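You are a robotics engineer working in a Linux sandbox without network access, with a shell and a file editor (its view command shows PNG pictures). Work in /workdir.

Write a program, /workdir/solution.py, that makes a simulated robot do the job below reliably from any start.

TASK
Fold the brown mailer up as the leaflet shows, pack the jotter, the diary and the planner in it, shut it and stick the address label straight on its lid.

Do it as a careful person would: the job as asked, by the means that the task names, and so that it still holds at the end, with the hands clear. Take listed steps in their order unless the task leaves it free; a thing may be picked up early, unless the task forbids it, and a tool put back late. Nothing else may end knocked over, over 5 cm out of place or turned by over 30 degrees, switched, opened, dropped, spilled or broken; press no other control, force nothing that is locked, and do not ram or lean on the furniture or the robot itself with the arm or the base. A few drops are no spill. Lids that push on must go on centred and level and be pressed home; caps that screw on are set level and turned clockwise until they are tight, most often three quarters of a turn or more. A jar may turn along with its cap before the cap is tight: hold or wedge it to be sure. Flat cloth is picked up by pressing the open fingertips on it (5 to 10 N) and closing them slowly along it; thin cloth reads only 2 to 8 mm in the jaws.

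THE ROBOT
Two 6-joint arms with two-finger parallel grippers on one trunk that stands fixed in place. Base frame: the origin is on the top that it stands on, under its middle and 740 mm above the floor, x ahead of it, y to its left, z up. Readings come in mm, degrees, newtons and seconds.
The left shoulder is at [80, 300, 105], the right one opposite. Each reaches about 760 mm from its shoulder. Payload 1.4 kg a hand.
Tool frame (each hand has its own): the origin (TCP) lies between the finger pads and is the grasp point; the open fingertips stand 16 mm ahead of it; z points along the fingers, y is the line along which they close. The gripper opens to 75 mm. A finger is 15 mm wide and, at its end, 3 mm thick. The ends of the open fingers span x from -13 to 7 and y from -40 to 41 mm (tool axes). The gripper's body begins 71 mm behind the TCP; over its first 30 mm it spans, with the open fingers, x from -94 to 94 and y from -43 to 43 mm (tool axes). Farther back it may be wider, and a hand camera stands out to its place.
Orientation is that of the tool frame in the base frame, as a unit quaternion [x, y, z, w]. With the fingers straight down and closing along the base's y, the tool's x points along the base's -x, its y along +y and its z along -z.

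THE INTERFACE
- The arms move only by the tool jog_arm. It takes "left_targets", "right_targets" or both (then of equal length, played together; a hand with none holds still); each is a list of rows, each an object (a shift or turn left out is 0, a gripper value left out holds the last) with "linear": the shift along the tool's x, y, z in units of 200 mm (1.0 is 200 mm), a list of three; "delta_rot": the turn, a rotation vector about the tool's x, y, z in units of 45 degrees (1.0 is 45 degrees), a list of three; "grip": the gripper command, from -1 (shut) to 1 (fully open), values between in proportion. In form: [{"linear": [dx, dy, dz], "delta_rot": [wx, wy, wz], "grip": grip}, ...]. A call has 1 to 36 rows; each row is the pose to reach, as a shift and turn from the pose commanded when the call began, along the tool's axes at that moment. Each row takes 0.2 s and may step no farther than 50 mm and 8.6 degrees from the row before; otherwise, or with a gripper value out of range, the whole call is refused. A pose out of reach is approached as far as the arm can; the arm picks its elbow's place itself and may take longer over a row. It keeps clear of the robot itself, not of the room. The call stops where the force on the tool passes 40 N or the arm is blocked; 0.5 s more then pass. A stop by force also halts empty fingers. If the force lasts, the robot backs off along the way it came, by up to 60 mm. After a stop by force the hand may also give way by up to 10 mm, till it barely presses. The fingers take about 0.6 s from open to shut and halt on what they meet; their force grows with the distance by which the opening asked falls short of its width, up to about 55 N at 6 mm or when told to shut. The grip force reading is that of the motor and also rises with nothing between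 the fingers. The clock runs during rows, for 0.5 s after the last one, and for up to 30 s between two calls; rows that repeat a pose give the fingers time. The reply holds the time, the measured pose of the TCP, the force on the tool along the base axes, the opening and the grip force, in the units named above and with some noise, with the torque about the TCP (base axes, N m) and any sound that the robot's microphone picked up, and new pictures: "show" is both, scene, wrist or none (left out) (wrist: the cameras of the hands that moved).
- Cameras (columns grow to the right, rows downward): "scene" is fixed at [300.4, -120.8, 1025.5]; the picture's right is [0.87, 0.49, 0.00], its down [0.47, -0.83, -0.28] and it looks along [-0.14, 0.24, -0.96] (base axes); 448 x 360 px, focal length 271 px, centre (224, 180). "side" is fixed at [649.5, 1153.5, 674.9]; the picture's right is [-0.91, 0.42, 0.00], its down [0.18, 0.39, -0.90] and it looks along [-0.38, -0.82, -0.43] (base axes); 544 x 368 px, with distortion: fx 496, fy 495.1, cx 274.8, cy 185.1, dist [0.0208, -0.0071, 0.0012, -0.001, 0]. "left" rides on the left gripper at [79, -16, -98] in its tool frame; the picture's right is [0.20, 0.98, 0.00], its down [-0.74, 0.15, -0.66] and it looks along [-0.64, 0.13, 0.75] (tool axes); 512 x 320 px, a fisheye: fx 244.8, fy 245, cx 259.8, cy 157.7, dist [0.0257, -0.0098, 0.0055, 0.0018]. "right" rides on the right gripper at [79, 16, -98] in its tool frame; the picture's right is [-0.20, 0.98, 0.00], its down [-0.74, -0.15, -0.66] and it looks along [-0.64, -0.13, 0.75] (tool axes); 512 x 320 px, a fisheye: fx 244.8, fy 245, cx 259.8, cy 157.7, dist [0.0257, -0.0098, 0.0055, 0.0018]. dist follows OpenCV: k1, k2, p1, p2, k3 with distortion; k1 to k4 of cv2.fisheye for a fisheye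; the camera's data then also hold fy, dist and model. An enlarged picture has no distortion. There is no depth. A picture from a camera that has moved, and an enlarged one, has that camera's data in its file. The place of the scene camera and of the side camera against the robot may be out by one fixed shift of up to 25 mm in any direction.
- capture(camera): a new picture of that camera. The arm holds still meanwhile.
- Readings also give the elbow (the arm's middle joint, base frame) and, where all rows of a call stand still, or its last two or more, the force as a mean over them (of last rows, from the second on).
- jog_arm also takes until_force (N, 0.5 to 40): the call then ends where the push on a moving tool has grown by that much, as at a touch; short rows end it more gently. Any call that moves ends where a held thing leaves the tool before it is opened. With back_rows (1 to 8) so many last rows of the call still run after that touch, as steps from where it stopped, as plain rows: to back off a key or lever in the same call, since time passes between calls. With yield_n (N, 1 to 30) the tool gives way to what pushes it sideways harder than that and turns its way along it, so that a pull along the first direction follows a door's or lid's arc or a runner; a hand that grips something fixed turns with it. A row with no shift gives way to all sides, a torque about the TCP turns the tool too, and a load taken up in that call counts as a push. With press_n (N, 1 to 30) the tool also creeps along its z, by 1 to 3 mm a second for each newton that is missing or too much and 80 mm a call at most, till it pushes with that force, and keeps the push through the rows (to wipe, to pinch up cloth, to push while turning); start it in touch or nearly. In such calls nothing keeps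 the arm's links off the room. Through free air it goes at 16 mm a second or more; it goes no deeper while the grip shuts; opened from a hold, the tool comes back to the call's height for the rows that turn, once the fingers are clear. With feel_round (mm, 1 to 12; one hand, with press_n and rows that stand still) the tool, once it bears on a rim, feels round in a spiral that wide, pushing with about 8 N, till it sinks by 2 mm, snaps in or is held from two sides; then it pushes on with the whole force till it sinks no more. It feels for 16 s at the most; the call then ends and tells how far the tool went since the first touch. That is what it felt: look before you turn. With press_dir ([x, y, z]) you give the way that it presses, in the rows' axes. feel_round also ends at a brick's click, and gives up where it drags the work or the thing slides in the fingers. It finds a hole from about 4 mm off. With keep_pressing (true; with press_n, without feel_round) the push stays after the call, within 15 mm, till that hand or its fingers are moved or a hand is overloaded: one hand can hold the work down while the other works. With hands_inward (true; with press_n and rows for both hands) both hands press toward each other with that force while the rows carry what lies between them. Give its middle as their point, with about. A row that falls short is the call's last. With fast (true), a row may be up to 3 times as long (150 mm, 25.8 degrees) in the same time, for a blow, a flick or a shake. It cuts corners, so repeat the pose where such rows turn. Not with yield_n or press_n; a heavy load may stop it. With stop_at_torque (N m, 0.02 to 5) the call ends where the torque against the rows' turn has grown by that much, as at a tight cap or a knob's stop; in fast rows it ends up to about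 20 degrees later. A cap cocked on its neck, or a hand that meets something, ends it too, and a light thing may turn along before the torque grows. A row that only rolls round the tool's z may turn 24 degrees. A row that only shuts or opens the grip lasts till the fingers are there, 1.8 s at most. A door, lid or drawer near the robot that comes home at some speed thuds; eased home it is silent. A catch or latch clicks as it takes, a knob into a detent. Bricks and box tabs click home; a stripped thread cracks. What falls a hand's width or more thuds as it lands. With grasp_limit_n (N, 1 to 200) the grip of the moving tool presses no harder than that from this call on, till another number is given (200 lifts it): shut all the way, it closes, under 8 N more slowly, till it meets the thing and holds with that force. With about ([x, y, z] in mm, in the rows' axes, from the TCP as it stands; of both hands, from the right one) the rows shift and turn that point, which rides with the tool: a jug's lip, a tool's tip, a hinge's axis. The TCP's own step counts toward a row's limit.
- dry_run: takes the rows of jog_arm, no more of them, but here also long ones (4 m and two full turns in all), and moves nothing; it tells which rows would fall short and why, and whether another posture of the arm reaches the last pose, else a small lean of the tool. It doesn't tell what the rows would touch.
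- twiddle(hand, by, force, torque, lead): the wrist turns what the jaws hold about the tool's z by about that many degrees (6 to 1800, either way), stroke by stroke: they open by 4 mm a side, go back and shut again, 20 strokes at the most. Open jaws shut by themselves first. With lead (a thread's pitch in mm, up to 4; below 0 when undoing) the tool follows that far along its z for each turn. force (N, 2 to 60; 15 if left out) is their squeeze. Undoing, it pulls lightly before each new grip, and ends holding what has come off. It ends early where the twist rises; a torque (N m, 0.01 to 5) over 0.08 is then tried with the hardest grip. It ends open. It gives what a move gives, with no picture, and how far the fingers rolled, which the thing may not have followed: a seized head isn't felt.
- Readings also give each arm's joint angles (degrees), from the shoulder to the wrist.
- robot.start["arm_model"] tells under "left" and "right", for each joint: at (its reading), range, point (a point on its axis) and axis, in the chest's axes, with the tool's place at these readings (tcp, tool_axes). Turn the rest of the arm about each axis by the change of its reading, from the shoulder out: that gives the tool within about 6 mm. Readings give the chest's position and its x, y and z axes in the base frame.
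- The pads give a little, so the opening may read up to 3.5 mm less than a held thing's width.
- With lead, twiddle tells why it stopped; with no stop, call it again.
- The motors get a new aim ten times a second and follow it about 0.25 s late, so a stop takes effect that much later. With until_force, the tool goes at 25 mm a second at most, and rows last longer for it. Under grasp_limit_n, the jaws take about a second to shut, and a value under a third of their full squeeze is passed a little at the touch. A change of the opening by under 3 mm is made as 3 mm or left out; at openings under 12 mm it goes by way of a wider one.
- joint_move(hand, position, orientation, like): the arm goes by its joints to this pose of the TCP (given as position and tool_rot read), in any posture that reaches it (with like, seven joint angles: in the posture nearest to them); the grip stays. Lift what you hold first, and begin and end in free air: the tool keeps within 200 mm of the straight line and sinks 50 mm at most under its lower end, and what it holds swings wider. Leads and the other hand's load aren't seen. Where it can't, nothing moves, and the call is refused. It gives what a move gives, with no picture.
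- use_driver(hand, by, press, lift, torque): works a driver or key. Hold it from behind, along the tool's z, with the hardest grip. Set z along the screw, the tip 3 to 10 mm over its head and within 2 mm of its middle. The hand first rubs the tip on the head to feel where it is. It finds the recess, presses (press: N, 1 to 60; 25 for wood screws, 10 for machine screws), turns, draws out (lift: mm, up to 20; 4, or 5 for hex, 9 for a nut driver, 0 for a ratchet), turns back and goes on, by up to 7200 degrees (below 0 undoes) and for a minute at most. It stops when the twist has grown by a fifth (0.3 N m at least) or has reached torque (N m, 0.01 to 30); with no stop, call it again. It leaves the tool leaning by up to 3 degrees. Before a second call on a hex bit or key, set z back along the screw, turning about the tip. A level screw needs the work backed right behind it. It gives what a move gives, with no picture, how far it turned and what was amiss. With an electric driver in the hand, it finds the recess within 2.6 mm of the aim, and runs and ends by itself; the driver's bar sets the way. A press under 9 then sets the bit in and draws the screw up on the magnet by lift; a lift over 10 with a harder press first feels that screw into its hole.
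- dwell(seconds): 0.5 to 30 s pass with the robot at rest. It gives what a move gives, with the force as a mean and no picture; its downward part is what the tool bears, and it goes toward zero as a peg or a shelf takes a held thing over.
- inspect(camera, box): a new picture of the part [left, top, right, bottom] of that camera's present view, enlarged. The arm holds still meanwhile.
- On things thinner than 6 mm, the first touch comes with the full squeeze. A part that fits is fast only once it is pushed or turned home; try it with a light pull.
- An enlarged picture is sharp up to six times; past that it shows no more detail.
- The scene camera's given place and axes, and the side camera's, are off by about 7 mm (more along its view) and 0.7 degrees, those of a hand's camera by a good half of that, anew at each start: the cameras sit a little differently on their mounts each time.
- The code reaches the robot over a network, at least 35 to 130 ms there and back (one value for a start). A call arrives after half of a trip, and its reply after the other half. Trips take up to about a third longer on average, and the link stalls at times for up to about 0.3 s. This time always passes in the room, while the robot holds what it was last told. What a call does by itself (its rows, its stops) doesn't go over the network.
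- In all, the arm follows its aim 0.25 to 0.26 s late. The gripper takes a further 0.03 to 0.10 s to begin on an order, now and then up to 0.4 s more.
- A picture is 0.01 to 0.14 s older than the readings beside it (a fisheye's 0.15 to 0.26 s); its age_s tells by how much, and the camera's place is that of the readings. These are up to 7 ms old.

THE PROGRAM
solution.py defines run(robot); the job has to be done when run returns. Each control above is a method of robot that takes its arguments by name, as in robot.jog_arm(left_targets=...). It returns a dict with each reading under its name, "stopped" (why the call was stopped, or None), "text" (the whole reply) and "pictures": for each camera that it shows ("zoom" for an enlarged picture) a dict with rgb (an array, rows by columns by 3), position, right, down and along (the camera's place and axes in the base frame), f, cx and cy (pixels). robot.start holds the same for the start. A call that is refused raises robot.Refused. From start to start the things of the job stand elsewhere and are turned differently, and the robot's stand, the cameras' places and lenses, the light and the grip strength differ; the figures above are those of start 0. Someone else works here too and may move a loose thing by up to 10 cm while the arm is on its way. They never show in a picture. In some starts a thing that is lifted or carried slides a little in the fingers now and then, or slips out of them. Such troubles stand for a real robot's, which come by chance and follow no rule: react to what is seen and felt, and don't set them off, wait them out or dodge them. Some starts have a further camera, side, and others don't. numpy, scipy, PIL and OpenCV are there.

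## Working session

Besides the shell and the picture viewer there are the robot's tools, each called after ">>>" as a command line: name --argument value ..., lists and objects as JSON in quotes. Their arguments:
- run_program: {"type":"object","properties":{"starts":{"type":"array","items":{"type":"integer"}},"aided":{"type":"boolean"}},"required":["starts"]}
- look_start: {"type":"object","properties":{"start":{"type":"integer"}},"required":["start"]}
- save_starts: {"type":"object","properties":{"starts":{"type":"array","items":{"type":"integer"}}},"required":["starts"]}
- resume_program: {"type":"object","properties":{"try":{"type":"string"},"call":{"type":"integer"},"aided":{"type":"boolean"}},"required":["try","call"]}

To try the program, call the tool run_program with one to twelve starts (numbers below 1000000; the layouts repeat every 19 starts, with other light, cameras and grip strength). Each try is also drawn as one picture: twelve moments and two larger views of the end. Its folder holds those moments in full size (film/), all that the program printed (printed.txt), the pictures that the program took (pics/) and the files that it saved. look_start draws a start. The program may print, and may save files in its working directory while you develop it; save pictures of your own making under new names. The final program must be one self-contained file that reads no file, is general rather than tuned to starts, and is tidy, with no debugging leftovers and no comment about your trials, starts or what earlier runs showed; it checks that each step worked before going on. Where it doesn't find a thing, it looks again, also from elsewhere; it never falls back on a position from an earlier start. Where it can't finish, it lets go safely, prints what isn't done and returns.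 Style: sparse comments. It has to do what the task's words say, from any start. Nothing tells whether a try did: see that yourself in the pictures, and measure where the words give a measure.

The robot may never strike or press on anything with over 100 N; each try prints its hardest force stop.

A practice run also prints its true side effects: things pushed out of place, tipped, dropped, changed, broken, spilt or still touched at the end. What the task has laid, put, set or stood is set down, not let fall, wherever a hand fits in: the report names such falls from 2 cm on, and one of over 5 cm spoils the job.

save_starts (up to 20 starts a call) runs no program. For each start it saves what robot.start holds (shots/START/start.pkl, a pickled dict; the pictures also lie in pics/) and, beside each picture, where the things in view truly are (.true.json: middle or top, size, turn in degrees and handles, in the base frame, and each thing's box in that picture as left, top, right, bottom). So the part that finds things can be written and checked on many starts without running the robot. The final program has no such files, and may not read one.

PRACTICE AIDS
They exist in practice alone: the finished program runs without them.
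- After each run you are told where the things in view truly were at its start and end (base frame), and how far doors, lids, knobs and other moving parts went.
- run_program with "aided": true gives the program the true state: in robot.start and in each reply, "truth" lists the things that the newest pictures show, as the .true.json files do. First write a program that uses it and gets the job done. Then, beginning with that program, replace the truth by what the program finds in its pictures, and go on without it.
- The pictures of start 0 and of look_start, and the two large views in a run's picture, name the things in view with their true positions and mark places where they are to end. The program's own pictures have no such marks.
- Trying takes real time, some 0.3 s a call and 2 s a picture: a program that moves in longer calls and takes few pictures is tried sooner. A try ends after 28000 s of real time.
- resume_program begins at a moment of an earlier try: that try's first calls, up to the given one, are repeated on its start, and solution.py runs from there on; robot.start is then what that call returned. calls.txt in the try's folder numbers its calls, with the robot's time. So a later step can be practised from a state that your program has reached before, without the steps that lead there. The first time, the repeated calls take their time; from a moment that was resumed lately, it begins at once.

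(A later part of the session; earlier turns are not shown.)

```bash
cd /workdir && cat src/job.py | sed -n 1,420p
```

```text
SIGN = {1: '+', -1: '-'}
LOCKED = {'outer': 90, 'top': 81, 'inner': 98, 'front ear': 90, 'back ear': 90}
LABEL_PLACE = flat_pose(0, 0, 180, 65.5)


def panel(M, name, **folds):
    return panel_poses(M, folds)[name]


def level(M):
    return flat_pose(*M[:2, 3], yaw_of(M))


def label_pinch(az, dip, height=0.0):
    return tip_at((33, -18, height), toward(az, 90 - dip, 90), (-2, 0, 10))


def pinching(G):
    return [shift(G @ pose((0, 0, -33)), (0, 0, 8)), G @ pose((0, 0, -28)), G]


def laying(L, az):
    """The hand above the label's place, down on it, and drawn out from under it."""
    G, ahead = L @ label_pinch(az, 28, 9), L[:3, :3] @ rot(EZ, az) @ EX
    return [shift(G, reach * ahead + (0, 0, up)) for reach, up in ((2, 30), (2, 0), (-28, 3))]


class Job(Rig):
    def __init__(self, robot):
        super().__init__(robot)
        self.M, self.folds, self.creases, self.filled, self.view = None, {}, set(), False, None
        self.edge, self.books, self.drawn, self.clutter, self.label, self.pinch, self.slid = None, {}, [], [], None, None, None
        self.hold, self.held, self.jaws, self.borne = None, None, 60, 0

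    def solids(self, low=True, mailer=True):
        """What the arms keep clear of: the post, the leaflet stands, the bench's other things and the work itself."""
        I, edge = np.eye(4), self.edge or 420
        out = [post((0, 0), 30, 1500), post((0, 0), 48, 100), block(pose((-72, 0, 0), rot(EY, -25)), (-400, 0), (-900, 900), -40, 400),
               block(I, (edge - 215 if self.edge else 130, edge - 185), (-900, -338), 0, 205)]
        if low:
            out += [block(I, (-400, edge), (-900, 900), -40, 0), block(I, (-400, edge), (-900, -170), 0, 35)]
        if self.label is None:
            out.append(block(I, (-400, edge), (390, 900), 0, 80))
        else:
            out.append(block(self.label, (-103, 17), FEEDER[2:], -75, 0))
        out += [block(T, (-27, 27), (-43, 43), 0, 16) for T in self.books.values()] + [post(p, 22, 36) for p in self.clutter]
        if mailer and self.M is not None:
            out += [prism(T, PANELS[name][3], 0, CARD) for name, T in panel_poses(self.M, self.folds).items()]
        return out

    def room(self, arm, path, opening, low=True):
        """How far a path keeps from the joints' limits and from all but the mailer."""
        q, margin = arm.solve(path)
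        return min(2 * margin.min(), arm.clearance(q, self.solids(low, False), opening, alone=not low).min())

    def rest(self, arm):
        G = pose((470, 540, 190), toward(30, 35)) if arm is self.left else pose((500, -270, 190), toward(4, 35))
        if gap(arm.T, G)[0] > 25:
            arm.travel(G)

    def wait(self, seconds):
        self.call('dwell', seconds=seconds)

    def picture(self, border):
        view = self.eyes.scene(np.vstack([apply(T, CORNERS[name]) for name, T in panel_poses(self.M, self.folds).items()]), border)
        if self.filled:
            view.card = np.clip(np.linalg.norm(view.tint, axis=2) / 0.09 - 1, 0, 1)
            cv2.drawContours(view.card, cv2.findContours(np.uint8(view.card > 0.6), cv2.RETR_EXTERNAL, cv2.CHAIN_APPROX_SIMPLE)[0], -1, 1, -1)
        return view

    def look(self, *free, far=False, tilted=False):
        """Finds the mailer anew, from farther and with the arms out of the way if need be. The creases named may have turned far."""
        loose = {**dict.fromkeys(free, 12), **dict.fromkeys(sorted(self.creases - set(free)), 3)}
        loose, fits = {name: spread for name, spread in loose.items() if name in self.creases}, []
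        for wide in (far, True, True):
            slack = ((60, 60) if wide else (15, 15)) + ((2, 2, 3) if tilted else (0, 0, 0)) + (15 if wide else 6,)
            view = self.picture(130 if wide else 25)
            fits.append((*fit_mailer(view, self.M if tilted else level(self.M), self.folds, slack, loose), view))
            if fits[-1][0] < 0.2:
                break
            for arm in self.arms if wide else ():
                if not arm.bears:
                    self.rest(arm)
        miss, M, folds, self.view = min(fits, key=lambda fit: fit[0])
        if miss > 0.35:
            raise Trouble('the mailer does not look as it should')
        self.M, self.folds = M, folds
        if 'lid' in self.creases:
            folds['lid'] = np.clip(folds['lid'], -13, 3)
        if self.left.bears:
            self.left.goal = shift(self.left.goal, (self.left.T - self.left.goal)[:3, 3] * (1, 1, 0))

    def in_place(self):
        """Whether the mailer still lies where it was seen."""
        view = self.picture(40)
        miss, (less, M, _) = misfit(view, self.M, self.folds), fit_mailer(view, self.M, self.folds, (15, 15, 0, 0, 0, 6), {})
        self.note('in place', miss * 100, less * 100, gap(M, self.M)[0])
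        return miss < 0.4 and (miss < less + 0.05 or gap(M, self.M)[0] < 9)

    def approach(self, arm, place, width):
        """Takes the hand to place(), and follows if the mailer is moved meanwhile."""
        for _ in range(4):
            arm.travel(arm.eased(place()), width)
            if self.in_place():
                return
            self.rest(arm)
            self.look(far=True)
        raise Trouble('the mailer does not stay in place')

    def survey(self):
        """Finds the blank, then learns from it how far the arms and cameras are out."""
        for _ in range(3):
            self.rest(self.left)
            self.find_blank()
            if self.calibrate():
                return
        raise Trouble('the blank is not to be seen')

    def calibrate(self):
        """False if the blank was not seen well, or was moved meanwhile."""
        eyes = self.eyes
        view = eyes.scene(apply(self.M, [(x, y, 0) for x in (-297, 124) for y in (-236, 236)]), 10)
        M = self.M
        scene = refine(view, lambda u: (nudged(view.T, u * SCENE_ERRORS), M, {}), np.zeros(6), (12, 8, 4, 3))[1]
        sights, u = [], np.zeros(43)
        for arm in self.arms:
            for G in eyes.viewpoints(arm, M[:3, 3], 8):
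                try:
                    arm.travel(G)
                except Trouble:
                    continue
                seen = eyes.hand(arm)

                def state(v):
                    return nudged(seen.T, v * (15, 15, 15, 4, 4, 4)), M, {}

                edges = refine(seen, state, align(seen, state, 6))[1]
                if edges.good > max(70, 0.7 * edges.expected):
                    sights.append(edges)
            self.rest(arm)
        M, before = self.M, refine(view, lambda u: (view.T, M @ flat_pose(*u * 9), {}), np.zeros(3))[0] * 9
        view = self.picture(10)
        _, after, _ = fit_mailer(view, M, {}, (15, 15, 0, 0, 0, 6), {})
        self.note('moved', gap(after, M @ flat_pose(*before)), misfit(view, after, {}) * 100)
        if max(gap(after, M @ flat_pose(*before))) > 2.5 or misfit(view, after, {}) > 0.2 or len(sights) < 8:
            return False
        u, self.M = eyes.adjust(M, scene, sights, u)
        for arm in self.arms:
            arm.goal = arm.T
        for e in sights:
            e.view.T = eyes.camera(e.view.arm, e.view.q)
        self.edge = eyes.table_edge([e.view for e in sights])
        self.note('calibration', len(sights), self.edge)
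        return True

    def find_blank(self):
        view = self.eyes.scene()
        best = None
        for yaw in (-25, 0, 25):
            def state(u):
                return view.T, flat_pose(*(vec(230, 170, yaw) + u * (80, 80, 20))), {}
            u, edges = refine(view, state, align(view, state, 3, (10, 4)), (6, 4))
            if best is None or edges.good > best[0]:
                best = edges.good, state(u)[1]
        self.M = best[1]

    def spot(self, view, name, near, reach, least):
        return spot_book(view, name, near, reach, least, [T for other, T in self.books.items() if other != name])

    def find_book(self, name):
        """Looks over the whole bench: from above, then through each hand."""
        def views():
            yield self.eyes.scene([(x, y, 0) for x in (-40, 390) for y in (-520, 160)])
            for arm in self.arms:
                self.rest(arm)
            yield self.eyes.scene()
            yield from self.eyes.peer(self.right, [(self.edge - 60, -380, 0), (200, -200, 0), (70, -130, 0)])
            self.rest(self.right)
            yield from self.eyes.peer(self.left, [(260, 100, 0), (70, 120, 0)])

        for view in views():
            T = self.spot(view, name, flat_pose(170, -90, 0), 440, 0.35)
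            self.note('find', name, spot_book.score, self.book_error(name, T))
            if T is not None and -70 < T[0, 3] < self.edge + 20:
                self.books[name] = T
                return
        raise Trouble(f'the {name} is not to be seen')

    def book_grasp(self, name, berth, arms):
        """An arm and its pose across the book, upright and central if that may be. None if no hand fits."""
        T, ways = self.books.pop(name), []
        for arm, az, lean, along in product(arms, (90, -90), (0, 15, -15, 30, -30), (0, 18, -18)):
            G = T @ tip_at((0, along, 3 + abs(lean) / 10), toward(az, lean))
            room = self.room(arm, [G, arm.eased(shift(G, (0, 0, 60)))], 75, False)
            cost = 25 * (lean != 0) + abs(lean) / 3 + abs(along) / 4 + abs(arm.solve(G)[0][5]) / 30 + 45 * (arm is self.left)
            if room > berth:
                ways.append((min(room, 14) * 3 - cost, arm, G))
        self.books[name] = T
        return max(ways, key=lambda way: way[0])[1:] if ways else None

    def draw_out(self, name):
        """Where no fingers fit beside the book, their tips on its cover draw it into the open."""
        T, ways = self.books.pop(name), []
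        fixtures, clutter = [post((0, 0), 50, 20)] + self.feet, [post(p, 30, 36) for p in self.clutter + [(0, 0)]]
        for aside in (0, 30, -30, 60, -60, 90, -90):
            way = 80 * rot(EZ, aside) @ unit(vec(200, -60, 0) - T[:3, 3])
            if T[0, 3] + way[0] > self.edge - 25:
                continue
            swept = np.vstack([moved(shift(T, t * way), BOOK_BALLS) for t in (0.5, 0.75, 1)])
            free = min(solid_gaps(fixtures, swept[:len(BOOK_BALLS)]).min(), 3 * solid_gaps(clutter, swept).min())
            for arm, y, az, (lean, roll) in product(self.arms, (0, -22, 22, -33, 33), range(0, 360, 30), [(0, 0), *product((25, 45), (0, 90, -90))]):
                G = tip_at(apply(T, (0, y, BOOK[2] + 2 + lean / 8)), toward(az, lean, roll))
                path = [arm.eased(shift(G, (0, 0, 30)))] + [shift(G, t * way) for t in np.linspace(0, 1, 5)]
                if arm.solve(path)[1].min() > 1:
                    room = self.room(arm, path, 14, False)
                    cost = abs(y) / 8 + abs(aside) / 10 + lean / 3 + 10 * sum(np.all(gap(G, P) < vec(15, 35)) for P in self.drawn)
                    ways.append((min(room, 12) + 2 * min(room - 5, 0) + min(free, 0) - cost, arm, [G, shift(G, way)]))
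        self.books[name] = T
        if not ways:
            raise Trouble(f'the {name} is out of reach')
        _, arm, path = max(ways, key=lambda way: way[0])
        self.drawn.append(path[0])
        self.rest(arm.other)
        with suppress(Trouble):
            self.stroke(arm, path, 14, 6)
            self.books[name] = shift(T, 0.8 * (path[1] - path[0])[:3, 3])

    def view_book(self, name):
        was = self.books[name]
        arm = self.right if was[1, 3] < 40 else self.left
        self.rest(arm.other)
        for view in self.eyes.peer(arm, [was[:3, 3]]):
            T = self.spot(view, name, was, 90, 0.45)
            self.note('view', name, spot_book.score, self.book_error(name, T))
            self.books[name] = was if T is None else T

    def sight_book(self, name, berth):
        """Brings a hand over the book, and makes sure through its camera that the book is still there."""
        doubt = 0
        for _ in range(12):
            if name not in self.books:
                self.find_book(name)
            grasp = self.book_grasp(name, berth + doubt, self.arms)
            if not grasp:
                self.view_book(name)
                if not self.book_grasp(name, berth + doubt, self.arms):
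                    self.draw_out(name)
                continue
            arm, G = grasp
            self.rest(arm.other)
            arm.travel(arm.eased(shift(G, (0, 0, 60))), 75)
            was = self.books.pop(name)
            T = self.spot(self.eyes.hand(arm), name, was, 130, 0.55)
            self.note('sight', name, spot_book.score, T is not None and (inv(was) @ T)[:2, 3], self.book_error(name, T))
            if T is not None:
                self.books[name] = T @ flat_pose(0, 0, 180 * round(yaw_of(inv(was) @ T) / 180))
                grasp = self.book_grasp(name, berth, [arm])
                if gap(was, T)[0] < 30:
                    if grasp:
                        return grasp
                    doubt += 5
        raise Trouble(f'the {name} is not to be found under the hand')

    def carry_path(self, arm, G, end, height, approach):
        """A level way over the table that keeps its distance; the last stretch comes along the approach, unturned."""
        turn = (arm.solve(end)[0] - arm.solve(G)[0]) @ (arm.kin.sign[0], 0, 0, 0, 0, arm.kin.sign[2])
        turn += wrap(yaw_of(end @ inv(G)) - turn)
        first, last, solids, ways = G[:2, 3], end[:2, 3] - approach, self.solids() + [post(p, 22, 90) for p in self.clutter], []
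        for via in [(first + last) / 2] + [vec(x, y) for x in (140, 190, 240, 290) for y in range(-330, 151, 80)]:
            legs = np.linalg.norm(via - first), np.linalg.norm(last - via)
            path = [arm.eased(pose((*p, height + 19), rot(EZ, turn * t) @ G[:3, :3]))
                    for p, t in ((first, 0), (via, legs[0] / (sum(legs) + 1)), (last, 1), (end[:2, 3], 1))]
            q, margin = arm.solve(stepped(path[:3], 25, 12))
            room = np.minimum(arm.clearance(q, solids, BOOK[0]), 25)
            ways.append((min(margin.min(), 3) * 50 + room.min() * 20 + room.mean() * 10 - sum(legs), path))
        return max(ways, key=lambda way: way[0])[1]

    def carry_book(self, name, arm, G, target, height, approach=(0, 0), ready=lambda: True):
        """False if the book was missed, lost on the way, or brought back."""
        hold = inv(self.books.pop(name)) @ G
        end = max((target @ flat_pose(0, 0, a) @ hold for a in (0, 180)),
                  key=lambda P: min(self.room(arm, [P, arm.eased(shift(P, (0, 0, height)))], 60, False), 14) - abs(arm.solve(P)[0][5]) / 30)
        arm.travel(arm.eased(shift(G, (0, 0, 45))))
        path = [G]
        try:
            arm.line(G, step=6)
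            if arm.T[2, 3] < G[2, 3] + 6 and abs(arm.grip(0) - BOOK[0]) < 5:
                arm.load, arm.bears = moved(inv(hold), BOOK_BALLS), True
                path += stepped([G, *self.carry_path(arm, G, end, height, approach)], 15, 6)
                arm.follow(path[1:], hold=1)
                arm.settle()
                if not ready():
                    raise Trouble('the place has moved')
                arm.line(end, step=7)
                if arm.opening > 45:
                    self.books[name] = target
        except Trouble:
            if arm.bears and arm.opening > 45:
                arm.back_along(path)
        arm.load, arm.bears = arm.load[:0], False
        arm.grip(60 if name in self.books else min(75, arm.opening + 15))
        arm.line(arm.eased(shift(arm.goal, (0, 0, max(0, height + 19 - arm.goal[2, 3])))))
        return name in self.books

    def park(self, name):
        """Lays the book aside, at the right; the left hand passes on what only it can reach."""
        spot = flat_pose(self.edge - 48, -226 - 96 * list(COVERS).index(name), 0)
        for berth in (9, 9, 15, 15, 15, 15):
            arm, G = self.sight_book(name, berth)
            if self.carry_book(name, arm, G, spot if arm is self.right else flat_pose(210, -50, 45), 45) and arm is self.right:
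                return
        raise Trouble(f'the {name} cannot be moved')

    def find_clutter(self):
        """Something small and dark may stand where the books are carried."""
        middle = flat_pose(self.edge - 150, -275, 0, 17)

        def views():
            self.right.travel(pose((290, 30, 170), toward(55, 25)))
            yield self.eyes.scene([middle[:3, 3]], 150, 15)
            yield from self.eyes.peer(self.right, [middle[:3, 3]])

        for view in views():
            dark, T = match(view, -view.light, middle, (-12, 12, -12, 12), [(-36, 36, -36, 36)], 90, [0], 3, 9)
            self.note('clutter', dark, T is not None and T[:2, 3], self.thing('spare roller') and apply(self.gauge, self.thing('spare roller')['centre']))
            if dark > 0.5:
                return self.clutter.append(T[:3, 3])

    def clear_table(self):
        for name in COVERS:
            self.find_book(name)
        self.find_clutter()
        for name in sorted(COVERS, key=lambda name: -self.books[name][0, 3]):
            self.park(name)
        self.rest(self.right)

    def stroke(self, arm, path, width, force):
        """Moves the fingertips along the table, pressing."""
        arm.travel(arm.eased(shift(path[0], (0, 0, 30))), width)
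        try:
            arm.line(path[0], step=10)
            arm.follow([path[0]] * 5 + stepped(path, 8, 3), hold=2, press_n=force, press_dir=(-path[0][2, :3]).tolist())
            away = vec(0, 0, 35)
        except Trouble:
            away = (path[0] - arm.T)[:3, 3] / 2 + (0, 0, 35)
        arm.told, arm.goal = arm.shown, arm.T
        arm.line(arm.eased(shift(arm.T, away)))

    def slide_blank(self):
        """Turns the flat blank by its edge and draws it forward until the front wall juts over the table's edge."""
        for _ in range(20):
            self.look(far=True)
            M, turn = self.M, wrap(-22 - yaw_of(self.M))
            side = -np.sign(turn)
            if abs(turn) > 5:
                way = vec(self.edge - 25 - apply(M, (68, -205, 0))[0], 150 - M[1, 3], 0)
            else:
                way = vec(self.edge + 34, 37, 0) - apply(M, (124, -72, 0))
            if abs(turn) > 5 and -15 < way[0] < 60 and abs(way[1]) < 80:
                path, turn = [pose(apply(M, (side * 68, -205, 17)), toward(60, 0))], np.clip(turn, -24, 24)
                for t in np.linspace(0, 1, 8):
                    path.append(shift(path[-1], -side * (16 + abs(turn) / 0.18) / 8 * rot(EZ, t * turn) @ M[:3, 0]))
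                self.rest(self.left)
                self.stroke(self.right, path, 0, 2)
                self.rest(self.right)
            elif abs(way[0]) > 5 or abs(way[1]) > 20:
                way[1] *= abs(way[1]) > 12
                far = np.linalg.norm(way)
                way *= (min(1.15 * far, 120) + min(19, 10 + far)) / far
                spots = [pose(apply(M, (x, y, CARD + 17)), toward(0, 0, roll)) for y in (0, -35, -70) for x in (-15, 20) for roll in (90, -90)]
                G = max(spots, key=lambda G: min(self.room(self.left, [G, shift(G, way)], 75, False), 15))
                self.stroke(self.left, [G, shift(G, way)], 75, 11)
            else:
                return self.rest(self.left)
        raise Trouble('the blank does not follow the fingers')

    def raise_front(self):
        arm, hold = self.right, pose((112, -72, CARD / 2), aim(rot(EZ, 133) @ EX, y=EZ))

        def at(a):
            return shift(panel(self.M, 'front', front=a) @ hold, (0, 0, min(4, a / 15)))

        for _ in range(3):
            self.slide_blank()
            first = max(25, round(self.folds.get('front', 0)))
            arm.travel(at(first) @ pose((0, 0, -45)), 75)
            if self.in_place():
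                arm.line(at(first), step=10)
                if arm.grip(0) > 1:
                    arm.follow([at(a) for a in range(first + 5, 121, 5)], hold=15)
                    arm.follow([at(a) for a in range(115, 69, -5)])
                    self.folds['front'] = 63
                    self.creases |= {'front', 'front ear+', 'front ear-'}
                arm.grip(50)
                arm.withdraw()
            self.rest(arm)
            self.look('front')
            if self.folds.get('front', 0) > 45:
                return
        raise Trouble('the front wall does not stay up')

    def take_front(self, y, lean, angle):
        """The left hand takes the front wall from above; self.held is its pose on that wall."""
        arm, self.hold = self.left, (y, lean, angle)
        if arm.bears:
            self.let_go()
            self.look()
        self.held = pose((104, y, CARD / 2), aim(rot(EZ, 180 + np.sign(y) * lean) @ EX, x=np.sign(y) * EY))

        def slack():
            return (self.holder_pose(self.M) - self.holder_pose(self.M, angle))[:3, 3] * (1, 1, 0)

        def grasp():
            return shift(self.holder_pose(self.M, angle), slack())

        for _ in range(3):
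            self.M = level(self.M)
            self.approach(arm, lambda: grasp() @ pose((0, 0, -55)), self.jaws)
            with suppress(Trouble):
```

```bash
cd /workdir && cat src/job.py | sed -n 420,990p | head -c 29500
```

```text
            with suppress(Trouble):
                arm.line(grasp(), step=10)
                if 1 < arm.grip(0) < 8:
                    self.M, self.folds['front'], self.borne, arm.bears = shift(self.M, slack()), angle, 0, True
                    return
            self.let_go()
            self.rest(arm)
            self.look('front')
        raise Trouble('the front wall is not between the fingers')

    def holder_pose(self, M, angle=None):
        return panel(M, 'front', front=self.folds['front'] if angle is None else angle) @ self.held

    def move_box(self, *goals, lift=2):
        """Moves the box by its front wall, and takes that again if it slips."""
        arm = self.left
        for _ in range(3):
            if not arm.bears:
                self.take_front(*self.hold)
            path, hand = stepped([self.M, *goals], 10, 4), inv(self.M) @ shift(arm.goal, (0, 0, self.borne))
            try:
                arm.follow([shift(M @ hand, (0, 0, lift)) for M in path] + [path[-1] @ hand], hold=1)
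                self.M, self.borne = goals[-1], 0
                return
            except Trouble:
                if arm.opening > 1:
                    raise
            self.M = level(arm.T @ inv(hand))
            self.let_go()
            self.look(far=True)
            goals = path[int(np.argmin([sum(gap(M, self.M)) for M in path])):]
        raise Trouble('the box keeps slipping')

    def let_go(self):
        self.left.bears = False
        self.left.grip(self.jaws - 8)
        self.left.withdraw(55)

    def set_front(self):
        self.take_front(45, 12, 80)
        self.move_box(flat_pose(352, 138, 0))
        self.left.follow([shift(self.holder_pose(self.M, a), (0, 0, 2)) for a in range(85, 156, 5)])
        self.wait(25)
        self.left.follow([self.holder_pose(self.M, a) for a in range(150, 89, -5)])
        self.folds.update({'front': 90, 'front ear+': -14, 'front ear-': -14})

    def pinch_panel(self, arm, place, width, run, *free, **how):
        for _ in range(3):
            self.look(*free, **how)
            with suppress(Trouble):
                arm.travel(place() @ pose((0, 0, -run)), width)
                arm.line(place(), step=10)
                if arm.grip(0) > 1:
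                    return
                arm.grip(width)
                arm.withdraw(run)
            self.rest(arm)
            width = 70
        raise Trouble('the card is not between the fingers')

    def raise_back(self):
        arm, M = self.right, self.M
        self.move_box(M @ hinge(vec(0, 236, 0), -EX, 20), lift=0)
        self.M, self.folds['front'] = shift(self.M @ hinge(vec(59, 0, 0), EY, -6), (0, 0, -4)), 84
        hold = pose((-103, -133, CARD / 2), aim(rot(EZ, 67) @ EX, x=EX))
        self.pinch_panel(arm, lambda: panel(self.M, 'back ear-', **self.folds) @ hold, 55, 32, tilted=True)
        self.let_go()
        self.left.travel(pose((220, 720, 230), toward(70, 35)))

        def box(t, pitch):
            return M @ flat_pose(-72 * t, -6 - 12 * t, -12 * t) @ hinge(vec(59, 0, 0), EY, pitch)

        def at(a, t, pitch):
            return panel(box(t, pitch), 'back ear-', **{'back': a, 'back ear-': np.interp(a, (122, 165), (0, -36))}) @ hold

        arm.line(at(0, 0, 34), step=8, turn=4)
        arm.follow([at(a, min(1, a / 70), np.interp(a, (0, 90), (34, 22))) for a in range(5, 166, 4)], hold=3)
        self.wait(30)
        arm.follow([at(a, 1, np.interp(a, (90, 120), (6, 22))) for a in range(160, 89, -5)], hold=1)
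        arm.grip(40)
        arm.withdraw()
        self.M = M @ flat_pose(-80, -13, -6)
        self.folds.update(front=87, back=85, lid=-6)
        self.creases |= {'back', 'lid', 'back ear-', 'back ear+'}
        self.rest(arm)
        self.look('back', 'lid', 'front')
        if min(self.folds['back'], self.folds['front']) < 70:
            raise Trouble('the front and back walls do not stay up')
        self.folds.update(back=84, lid=self.folds['lid'] + self.folds['back'] - 84)
        self.creases.remove('back')

    def hold_for(self, s):
        self.rest(self.right)
        self.take_front(*(78, 22, 86) if s < 0 else (-68, 22, 89))
        if s < 0:
            self.move_box(flat_pose(275, 145, 5))
        else:
            tip = hinge(vec(0, -100, 0), EX, 4)
            self.move_box(self.M @ tip, flat_pose(290, 110, -100) @ tip, flat_pose(305, 110, -150) @ tip,
                          flat_pose(275, 160, 168) @ tip, flat_pose(275, 160, 168))
        self.bear_down()
        self.look()

    def bear_down(self):
        self.left.settle()
        self.left.line(shift(self.left.goal, (0, 0, self.borne - 2)))
        self.borne = 2

    def regrip(self, angle):
        """The wall turns a little between the pads whenever they bear the box."""
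        self.left.grip(30)
        self.look('front', 'outer-', 'outer+')
        self.M, self.folds['front'], self.borne = level(self.M), angle, 0
        self.left.line(self.holder_pose(self.M))
        self.left.settle()
        self.left.grip(0)
        self.bear_down()

    def fold_ear(self, s, end):
        arm, name = self.right, f'{end} ear{SIGN[s]}'
        x, first, last = (-99, vec(80, 60, 70), vec(135, 50, 20)) if end == 'back' else (95, vec(95, 45, 0), vec(62, 50, -12))
        wall = self.folds[end]

        def at(a):
            az, lean, roll = first + (last - first) * max(a, 0) / 165
            folds = {name: a, end: np.interp(a, (90, 160), (wall, min(wall, 68) if end == 'back' and s < 0 else wall - 2))}
            p = apply(panel(self.M, name, **folds), (x, s * 136, -4))
            return tip_at(p, self.M[:3, :3] @ toward(-s * az, lean, -s * roll))

        if not self.left.bears:
            self.hold_for(s)
        arm.travel(at(-30) @ pose((0, 0, -50)), 0)
        arm.line(at(-30), step=10)
        if arm.lag > 9:
            raise Trouble('the finger does not get behind an ear')
        arm.follow([at(a) for a in range(-22, 169, 10)])
        followed = arm.lag < 18
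        self.wait(20 if followed else 0.5)
        arm.follow([at(a) for a in range(155, 49, -15)])
        arm.withdraw(70)
        if followed:
            self.folds.update({name: 97, end: min(wall, 68) if end == 'back' and s < 0 else wall})
            self.look()
        folded, straight = (misfit(self.view, self.M, {**self.folds, name: a}) for a in (92, -8))
        self.note('ear', 1000 * (straight - folded))
        if not followed or straight < folded - 0.005:
            self.folds[name] = -8
            raise Trouble('an ear does not fold in')

    def right_back(self, s):
        """Folding its ear has pushed the back wall outward: a push on the wing sets it upright again."""
        arm = self.right

        def at(a, off):
            p = apply(panel(self.M, 'back', back=a), (-190, s * 122, -off))
            return tip_at(p, self.M[:3, :3] @ (toward(70, 50, 45) if s < 0 else toward(-90, 62, 45)))

        self.move_box(flat_pose(275, 145, 5) if s < 0 else flat_pose(275, 150, 170))
        self.look()
        start = at(self.folds['back'] - 8, 9)
        arm.travel(start @ pose((0, 0, -45)), 0)
        arm.line(start, at(80, 3), at(97, 3), step=10, hold=3)
        arm.line(at(76, 9), at(76, 9) @ pose((0, 0, -45)))
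        self.folds['back'] = 85 if s < 0 else 90
        if s < 0:
            self.rest(arm)
            self.move_box(flat_pose(265, 155, -35))
        self.regrip(90)

    def raise_flap(self, s):
        """The left hand tips the box so that the right fingers get under the side flap and lift it."""
        arm, M = self.right, flat_pose(275, 145, 5) if s < 0 else flat_pose(275, 160, 182)

        def at(u, z, lean):
            return M @ tip_at((0, s * (98 + u), z), rot(EX, -s * lean) @ aim(-EZ, x=s * EX))

        self.move_box(M, M @ hinge(vec(0, -s * (236 if s < 0 else 100), 0), s * EX, 11 if s < 0 else 14))
        arm.travel(at(170, 60, 58), 0)
        arm.line(at(165, 36, 58), at(100, 34, 58), step=10)
        self.move_box(M, lift=0)
        arc = [at(105 * math.cos(a), 105 * math.sin(a), 60 - 6 * a) for a in np.radians(range(23, 96, 6))]
        arm.follow(arc, hold=15)
        arm.follow(arc[:1:-2] + [at(125, 80, 58)])
        self.folds['outer' + SIGN[s]] = 46
        self.creases.add('outer' + SIGN[s])
        self.look('outer' + SIGN[s])
        if self.folds['outer' + SIGN[s]] < 25:
            raise Trouble('the side flap does not stay up')

    def roll_side(self, s):
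        self.look()
        arm, M, tag = self.right, level(self.M), SIGN[s]

        def at(u, z, lean, width):
            R = rot(EX, -s * lean) @ rot(EY, np.interp(lean, (15, 58), (19, 30))) @ aim(-EZ, x=EX)
            return M @ tip_at((6, s * (98 + u), z), R, (-2, -s * np.sign(R[1, 1]) * width / 2, 16))

        def rolled(phi):
            c, n = math.cos(math.radians(phi)), math.sin(math.radians(phi))
            inner = vec(-6.5 * phi / 180, 66.8) + np.interp(phi, (40, 150), (30, 44)) * vec(-n, c) + 1.5 * vec(c, n)
            span = inner - vec(1.5, np.interp(phi, (45, 90, 135, 180), (45, 42, 33, 22.8)))
            width = float(np.linalg.norm(span))
            return at(*inner, min(58, heading(span * (-1, 1))), width), width

        arc = [at(105 * math.cos(a), 105 * math.sin(a), 58 - 5 * a, 0) for a in np.radians(range(35, 96, 6))]
        arm.travel(arc[0], 0)
        arm.follow(arc, hold=1)
        self.folds['outer' + tag], self.heard = 88, ''
        widths = [10, 20, 30, 40, 50, 52, 52]
        arm.follow([at(-9, 104 - w / 8, 50 + w / 8, w) for w in widths], widths)
        for first, squeeze in ((20, 12), (165, 17), (145, 12), (165, 20), (110, 12), (145, 17), (110, 20)):
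            with suppress(Trouble):
                arm.follow(*zip(*map(rolled, range(first, 181, 5))), grasp_limit_n=200)
                arm.grip(0)
                arm.grip(0, grasp_limit_n=squeeze, hold=3)
                arm.line(shift(arm.goal, (0, 0, -18)), step=2, hold=1)
            arm.grip(20, grasp_limit_n=200)
            if self.heard.count('click') > 1:
                break
        else:
            raise Trouble('the tabs of a side wall do not click home')
        self.folds.update({name + tag: angle for name, angle in LOCKED.items()}, front=89, back=88 if s < 0 else 90)
        self.creases -= {name + tag for name in LOCKED} | ({'front'} if s > 0 else set())
        arm.line(shift(arm.goal, (0, 0, 88)))
        self.let_go()
        self.rest(arm)
        self.look('lid')

    def set_for_packing(self):
        self.jaws, self.filled = 29, True
        self.take_front(-70, 15, 89)
        self.move_box(flat_pose(275, 80, -155))
        self.let_go()
        self.rest(self.left)

    def pack(self, name, layer):
        def place():
            self.rest(self.right)
            self.look('lid')
            return level(self.M) @ flat_pose(3, 0, 0, CARD + BOOK[2] * layer + 1)

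        P = place()
        for _ in range(6):
            arm, G = self.sight_book(name, 5)
            if arm is self.left or G[2, 2] > -0.99:
                self.park(name)
                continue
            packed = self.carry_book(name, arm, G, P, 85, -55 * P[:2, 0], self.in_place)
            P = place()
            T = self.spot(self.eyes.scene([P[:3, 3]], 250), name, P, 60, 0.45)
            self.note('packed', name, spot_book.score, T is not None and where(inv(P) @ T))
            if T is not None:
                self.books[name] = T
                packed = (np.abs(apply(inv(P) @ T, BOOK_BALLS[:, :3])).max(0) < (46, 72, 20)).all()
            if packed:
                return
        raise Trouble(f'the {name} is not packed')

    def fold_tuck(self):
        arm = self.right
        self.rest(arm)
        self.look()
        self.take_front(-70, 15, 89)
        self.move_box(flat_pose(275, 150, 152))
        self.bear_down()

        def at(a, lid):
            K = crease_frame(self.M, {**self.folds, 'lid': lid}, 'tuck')
            return K @ pose(R=rot(EZ, a)) @ pose((38, 0, 73), rot(EY, -85) @ aim(-EX, y=EY))

        self.pinch_panel(arm, lambda: at(0, self.folds['lid']), 50, 45, 'lid')
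        lid = self.folds['lid']
        arm.follow([at(a, np.interp(a, (60, 130), (lid, -24))) for a in range(5, 136, 5)])
        self.wait(15)
        arm.follow([at(a, np.interp(a, (80, 130), (6, -24))) for a in range(130, 79, -5)])
        arm.grip(30)
        arm.withdraw(50)
        self.folds.update(tuck=77, lid=-2)

    def squeeze(self, s):
        """One finger brings the wing round, the other backs the lid, until the two lie flat on each other."""
        arm, name = self.right, 'wing' + SIGN[s]

        def at(a, give=0.0):
            r = np.interp(a, (60, 170), (reach, 32))
            tip = rot(EZ, a) @ vec(r, -1.5, 0)
            span = tip + vec(np.interp(a, (45, 90, 135, 180), (22, 25, 32, r)), 1.5, 0)
            width, lean = min(float(np.linalg.norm(span)), 68), min(42 if s > 0 else 56, 90 - heading(span))
            R = rot(EZ, -lean) @ rot(EY, 5 if s > 0 else -9) @ aim(-EX, y=s * EY)
            return crease_frame(self.M, self.folds, name) @ tip_at(tip + (0, give, -s * 180), R, (-2, s * width / 2, 16)), width

        def sweep(angles, give, **how):
            arm.follow(*map(list, zip(*(at(a, np.interp(a, (0, 20, 50, 105), (0, give, give, 0))) for a in angles))), **how)

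        for reach, give in ((43, 12), (40, 9), (45, 15)):
            self.look()
            G, width = at(-22)
            arm.travel(G @ pose((0, 0, -45)), width)
            arm.line(G, step=10)
            sweep(range(-22, 66, 5), give, hold=1)
            sweep(range(65, 176, 5), give, hold=2)
            folded = 3.7 < arm.grip(0) < 11
            self.wait(25 if folded else 0.5)
            sweep(range(170, 69, -10), 0, hold=1)
            arm.withdraw(60)
            if folded:
                self.folds[name] = 104
                return
            self.rest(arm)
        raise Trouble('a wing of the lid does not fold')

    def fold_wing(self, s):
        self.rest(self.right)
        if s > 0:
            self.take_front(1, 0, 89)
            self.move_box(flat_pose(280, 140, 135))
        else:
            self.move_box(flat_pose(290, 130, 75), flat_pose(275, 145, 10))
        self.bear_down()
        self.squeeze(s)

    def set_for_closing(self):
        self.rest(self.right)
        self.move_box(flat_pose(292, 150, 25))
        self.let_go()
        self.rest(self.left)

    def swing_lid(self):
        """One finger swings the lid down while the other keeps the tuck bent in."""
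        arm, rest = self.left, np.clip(self.folds['lid'], -6, 3)

        def at(lid, tuck=114, width=None):
            K = crease_frame(self.M, {**self.folds, 'lid': lid}, 'tuck')
            lean = np.interp(lid, (5, 68, 78, 96), (30, 41, 66, 100)) + 0.42 * (114 - tuck)
            tip, out = vec(0.25 * (114 - tuck) - 36, -1.5, 0), rot(EZ, tuck) @ -EY
            width = width or (1.5 - out @ tip) / (out @ rot(EZ, -lean) @ EY)
            tip -= np.interp(tuck, (66, 85), (0, 6)) * np.interp(lid, (50, 70), (1, 0.3)) * rot(EZ, -25) @ EX
            return K @ tip_at(tip, rot(EZ, -lean) @ rot(EY, -33) @ aim(-EX, y=EY), (-2, -width / 2, 16)), width

        def play(steps, **how):
            arm.follow(*map(list, zip(*steps)), **how)

        if self.folds['lid'] < 30:
            self.approach(arm, lambda: at(rest - 3, 64, 75)[0] @ pose((0, 0, -40)), 75)
            arm.line(at(rest - 3, 64, 75)[0], step=10)
            play([at(rest + (a - 66) / 5, a) for a in range(66, 115, 3)], hold=1)
            play(map(at, [*range(12, 69, 3), *range(68, 79, 2)]))
        else:
            self.approach(arm, lambda: shift(at(80, width=46)[0], (0, 0, 65)), 46)
        play([at(a, width=46) for a in range(80, 97, 2)], hold=3)
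        self.wait(20)
        arm.line(shift(arm.goal, (0, 0, 15)), step=3)
        arm.line(shift(arm.goal, (0, 0, 50)), step=8)

    def shut(self):
        self.look()
        for _ in range(4):
            self.swing_lid()
            self.folds.update(lid=91, tuck=88)
            self.creases.clear()
            self.rest(self.left)
            self.look()
            lid = self.lid_angle()
            self.note('lid', lid)
            if lid > 83:
                return
            self.folds.update(lid=lid, tuck=76)
            if lid < 30:
                self.take_front(1, 0, 89)
                self.set_for_closing()
                self.look()
        raise Trouble('the lid does not stay shut')

    def lid_angle(self):
        """Seen through the right hand's camera, from low down."""
        views = list(self.eyes.peer(self.right, [self.M[:3, 3] + (0, 0, 60)], (66, 76), 10))
        self.rest(self.right)
        fits = [fit_mailer(view, self.M, {**self.folds, 'lid': lid}, (3, 3, 1.5, 0, 0, 1), {'lid': 12}) for view in views for lid in (91, 65, 10)]
        if not fits:
            raise Trouble('the lid is not to be seen')
        return min(fits, key=lambda fit: fit[0])[2]['lid']

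    def find_label(self):
        arm = self.left

        def views():
            bench = [(x, y, 75) for x in (-40, 390) for y in (370, 700)]
            for G in pose((330, 170, 210), toward(-25, 30)), pose((420, 250, 190), toward(-8, 30)):
                arm.travel(G)
                yield self.eyes.scene(bench, margin=25)
            yield from self.eyes.peer(arm, [(250, 500, 75), (120, 580, 75)])

        for view in views():
            T = spot_label(view, flat_pose(190, 560, 0, 75), 210, 60, [FEEDER], 0.5)
            if T is not None:
                self.label = T
                closer = spot_label(self.eyes.scene([T[:3, 3]], 90), T, 12, 6, [FEEDER], 0.5)
                self.label = T if closer is None else closer
                self.note('label', spot_label.score, self.label_error())
                return
        raise Trouble('the label is not to be seen')

    def label_grasp(self):
        """A pinch of the label's free corner, flat and square if that may be: the fingers' azimuth and dip, and their opening."""
        def worth(az, dip, width):
            G = self.label @ label_pinch(az, dip)
            return min(self.room(self.left, [*pinching(G), shift(G, (0, 0, 70))], width), 4) * 10 - dip - 2 * abs(az - 87)

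        return max(((az, dip, 24 + dip ** 2 / 170) for az in (85, 90) for dip in range(10, 62, 3)), key=lambda p: worth(*p))

    def turn_box(self):
        """Pushes the shut box round to where the left hand can lay the label on it."""
        self.find_label()
        arm, az = self.left, self.label_grasp()[0]

        def turned(a):
            return level(self.M) @ hinge(vec(0, -113 * np.sign(a), 0), EZ, a)

        def worth(a):
            q, margin = arm.solve(laying(turned(a) @ LABEL_PLACE, az))
            return min(2 * margin.min(), arm.clearance(q, self.solids(True, False), 12).min() + 10, 20) - abs(a) / 5

        for _ in range(5):
            self.look()
            turn = max(range(-60, 61, 3), key=worth)
            self.note('turn', turn, worth(turn), worth(0))
            if worth(0) > worth(turn) - 4:
                return
            places = [level(self.M) @ flat_pose(16, 0, 0)] + [turned(a) for a in np.linspace(0, turn + 3 * np.sign(turn), 8)]
            ways = [[T @ tip_at((64, np.sign(turn) * 80, 45), toward(180, 12, roll)) for T in places] for roll in (90, 135, 180, -135, -90)]
            path = max(ways, key=lambda way: self.room(arm, way + [shift(way[-1], (0, 0, 45))], 0))
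            arm.travel(arm.eased(shift(path[0], (0, 0, 45))), 0)
            arm.line(*path, step=8, hold=2)
            self.M = places[-1]
            away = shift(path[-1], 14 * self.M[:3, 0])
            arm.line(away, arm.eased(shift(away, (0, 0, 50))))

    def pinch_label(self):
        arm, sure = self.left, False
        for _ in range(4):
            was, (self.pinch, dip, width) = self.label, self.label_grasp()
            G = was @ label_pinch(self.pinch, dip)
            self.note('pinch', self.pinch, dip)
            arm.travel(shift(G, (0, 0, 70)), width)
            T = spot_label(self.eyes.hand(arm), was, 30, 12, [FEEDER], 0.4)
            self.note('label close', spot_label.score, T is not None and where(inv(was) @ T))
            if sure or T is not None and gap(was, T)[0] < 21:
                arm.travel(pinching(G)[0])
                arm.line(*pinching(G)[1:], step=8)
                arm.settle()
                arm.grip(0)
                arm.line(shift(G, (0, 0, 20)), step=3)
                return arm.line(shift(G, 20 * was[:3, 0] + (0, 0, 70)), step=5)
            self.find_label()
            sure = gap(was, self.label)[0] < 6
        raise Trouble('the label is not to be found under the hand')

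    def held_label(self):
        """Where the label lies against its proper place in the left hand, or None if it is not seen there."""
        near = self.left.T @ inv(label_pinch(self.pinch, 0))
        T = spot_label(self.eyes.scene([near[:3, 3]], 90), near, 14, 12, [], 0.3)
        self.note('held label', spot_label.score, T is not None and where(inv(near) @ T))
        if T is not None:
            return inv(near) @ T if np.any(gap(near, T) > vec(9, 3.5)) else np.eye(4)

    def fetch_label(self):
        """Brings the label over the lid."""
        arm = self.left
        for _ in range(3):
            if self.pinch is None:
                self.pinch_label()
            self.look()
            self.approach(arm, lambda: level(self.M) @ LABEL_PLACE @ label_pinch(self.pinch, 28, 45), None)
            arm.settle()
            self.slid = self.held_label()
            if self.slid is not None:
                return
            self.find_label()
            self.pinch = None
        raise Trouble('the label does not come off its feeder')

    def dab(self, arm, P, **how):
        arm.line(arm.goal, shift(P, (0, 0, 7)), shift(P, (0, 0, 1)), step=8)
        arm.follow([arm.goal] * 6, press_n=5, **how)
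        arm.told = arm.shown

    def lay_label(self):
        """The right fingertips hold the label down while the left finger slides out from under it."""
        arm, other, L = self.left, self.right, level(self.M) @ LABEL_PLACE
        if self.pinch is None:
            return
        above, G, clear = laying(L @ inv(self.slid), self.pinch)
        arm.line(above)
        arm.settle()
        arm.line(G, step=4)
        ways = [tip_at(apply(L, (-12, 12, 0)), toward(a, lean, roll)) for a in range(60, 151, 15) for lean in (15, 30) for roll in (0, 45)]
        P = max(ways, key=lambda P: self.room(other, [P, P @ pose((0, 0, -35))], 0))
        other.travel(P @ pose((0, 0, -40)), 0)
        self.dab(other, P, keep_pressing=True)
        self.pinch = None
        with suppress(Trouble):
            arm.line(shift(G, (0, 0, 3)), width=12, hold=3)
            arm.line(clear, step=3)
        with suppress(Trouble):
            arm.line(shift(arm.goal, (0, 0, 40)))
        other.line(shift(P, (0, 0, 30)))
        self.rest(other)
        self.rest(arm)

    def press_label(self):
        self.look()
        L = level(self.M) @ LABEL_PLACE
        places = [apply(L, (x, y * (-1) ** i, 0)) for i, x in enumerate(np.linspace(-34, 34, 5)) for y in (24, 8, -8, -24)]
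        ways = [(arm, [tip_at(p, toward(az, lean)) for p in places]) for lean in (0, 15, 30) for arm in self.arms for az in range(-90, 91, 30)]
        arm, spots = max(ways, key=lambda way: min(self.room(way[0], way[1] + [shift(P, (0, 0, 35)) for P in way[1]], 0, False), 12))
        arm.travel(shift(spots[0], (0, 0, 35)), 0)
        for P in spots:
            self.dab(arm, P)
            arm.goal = shift(P, (0, 0, 7))
        arm.line(shift(arm.goal, (0, 0, 35)))

    def check_label(self):
        for arm in self.arms:
            self.rest(arm)
        self.look()
        L = level(self.M) @ LABEL_PLACE
        T = spot_label(self.view, L, 40, 30, [], 0.25)
        self.note('stuck', spot_label.score, T is not None and where(inv(L) @ T))
        if T is None or np.any(gap(L, T) > vec(25, 8)):
            raise Trouble('the label does not lie straight on the lid')

    def free(self, arm):
        arm.bears, arm.load = False, arm.load[:0]
        with suppress(Trouble):
            arm.grip(min(75, arm.opening + 20))
            arm.withdraw(40)
        with suppress(Trouble):
            self.rest(arm)

    def attempt(self, step, *args):
        """After a trouble the hands are freed, except one that still holds the mailer or the label, and the step begins anew."""
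        for tries_left in (2, 1, 0):
            try:
                return step(*args)
            except Trouble as trouble:
                self.note('TROUBLE', str(trouble)[:200])
                if not tries_left:
                    raise
            self.free(self.right)
            if not (self.pinch or self.left.bears and self.left.opening > 1):
                self.free(self.left)
            if self.edge:
                with suppress(Trouble):
                    self.look(far=True)

    def plan(self):
        """The parts of the job, each with its steps."""
        def side(s):
            return [(self.hold_for, s), (self.fold_ear, s, 'back'), (self.fold_ear, s, 'front'),
                    (self.raise_flap, s), (self.right_back, s), (self.roll_side, s)]

        return {
            'making room for the blank': [(self.survey,), (self.clear_table,)],
            'raising the front and back walls': [(self.raise_front,), (self.set_front,), (self.raise_back,)],
            'folding the side walls': side(-1) + side(1),
            'packing the books': [(self.set_for_packing,)] + [(self.pack, name, layer) for layer, name in enumerate(COVERS)],
            'shutting the lid': [(self.fold_tuck,), (self.fold_wing, 1), (self.fold_wing, -1), (self.set_for_closing,), (self.shut,)],
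            'sticking the label on': [(self.turn_box,), (self.fetch_label,), (self.lay_label,), (self.press_label,), (self.check_label,)],
        }
```

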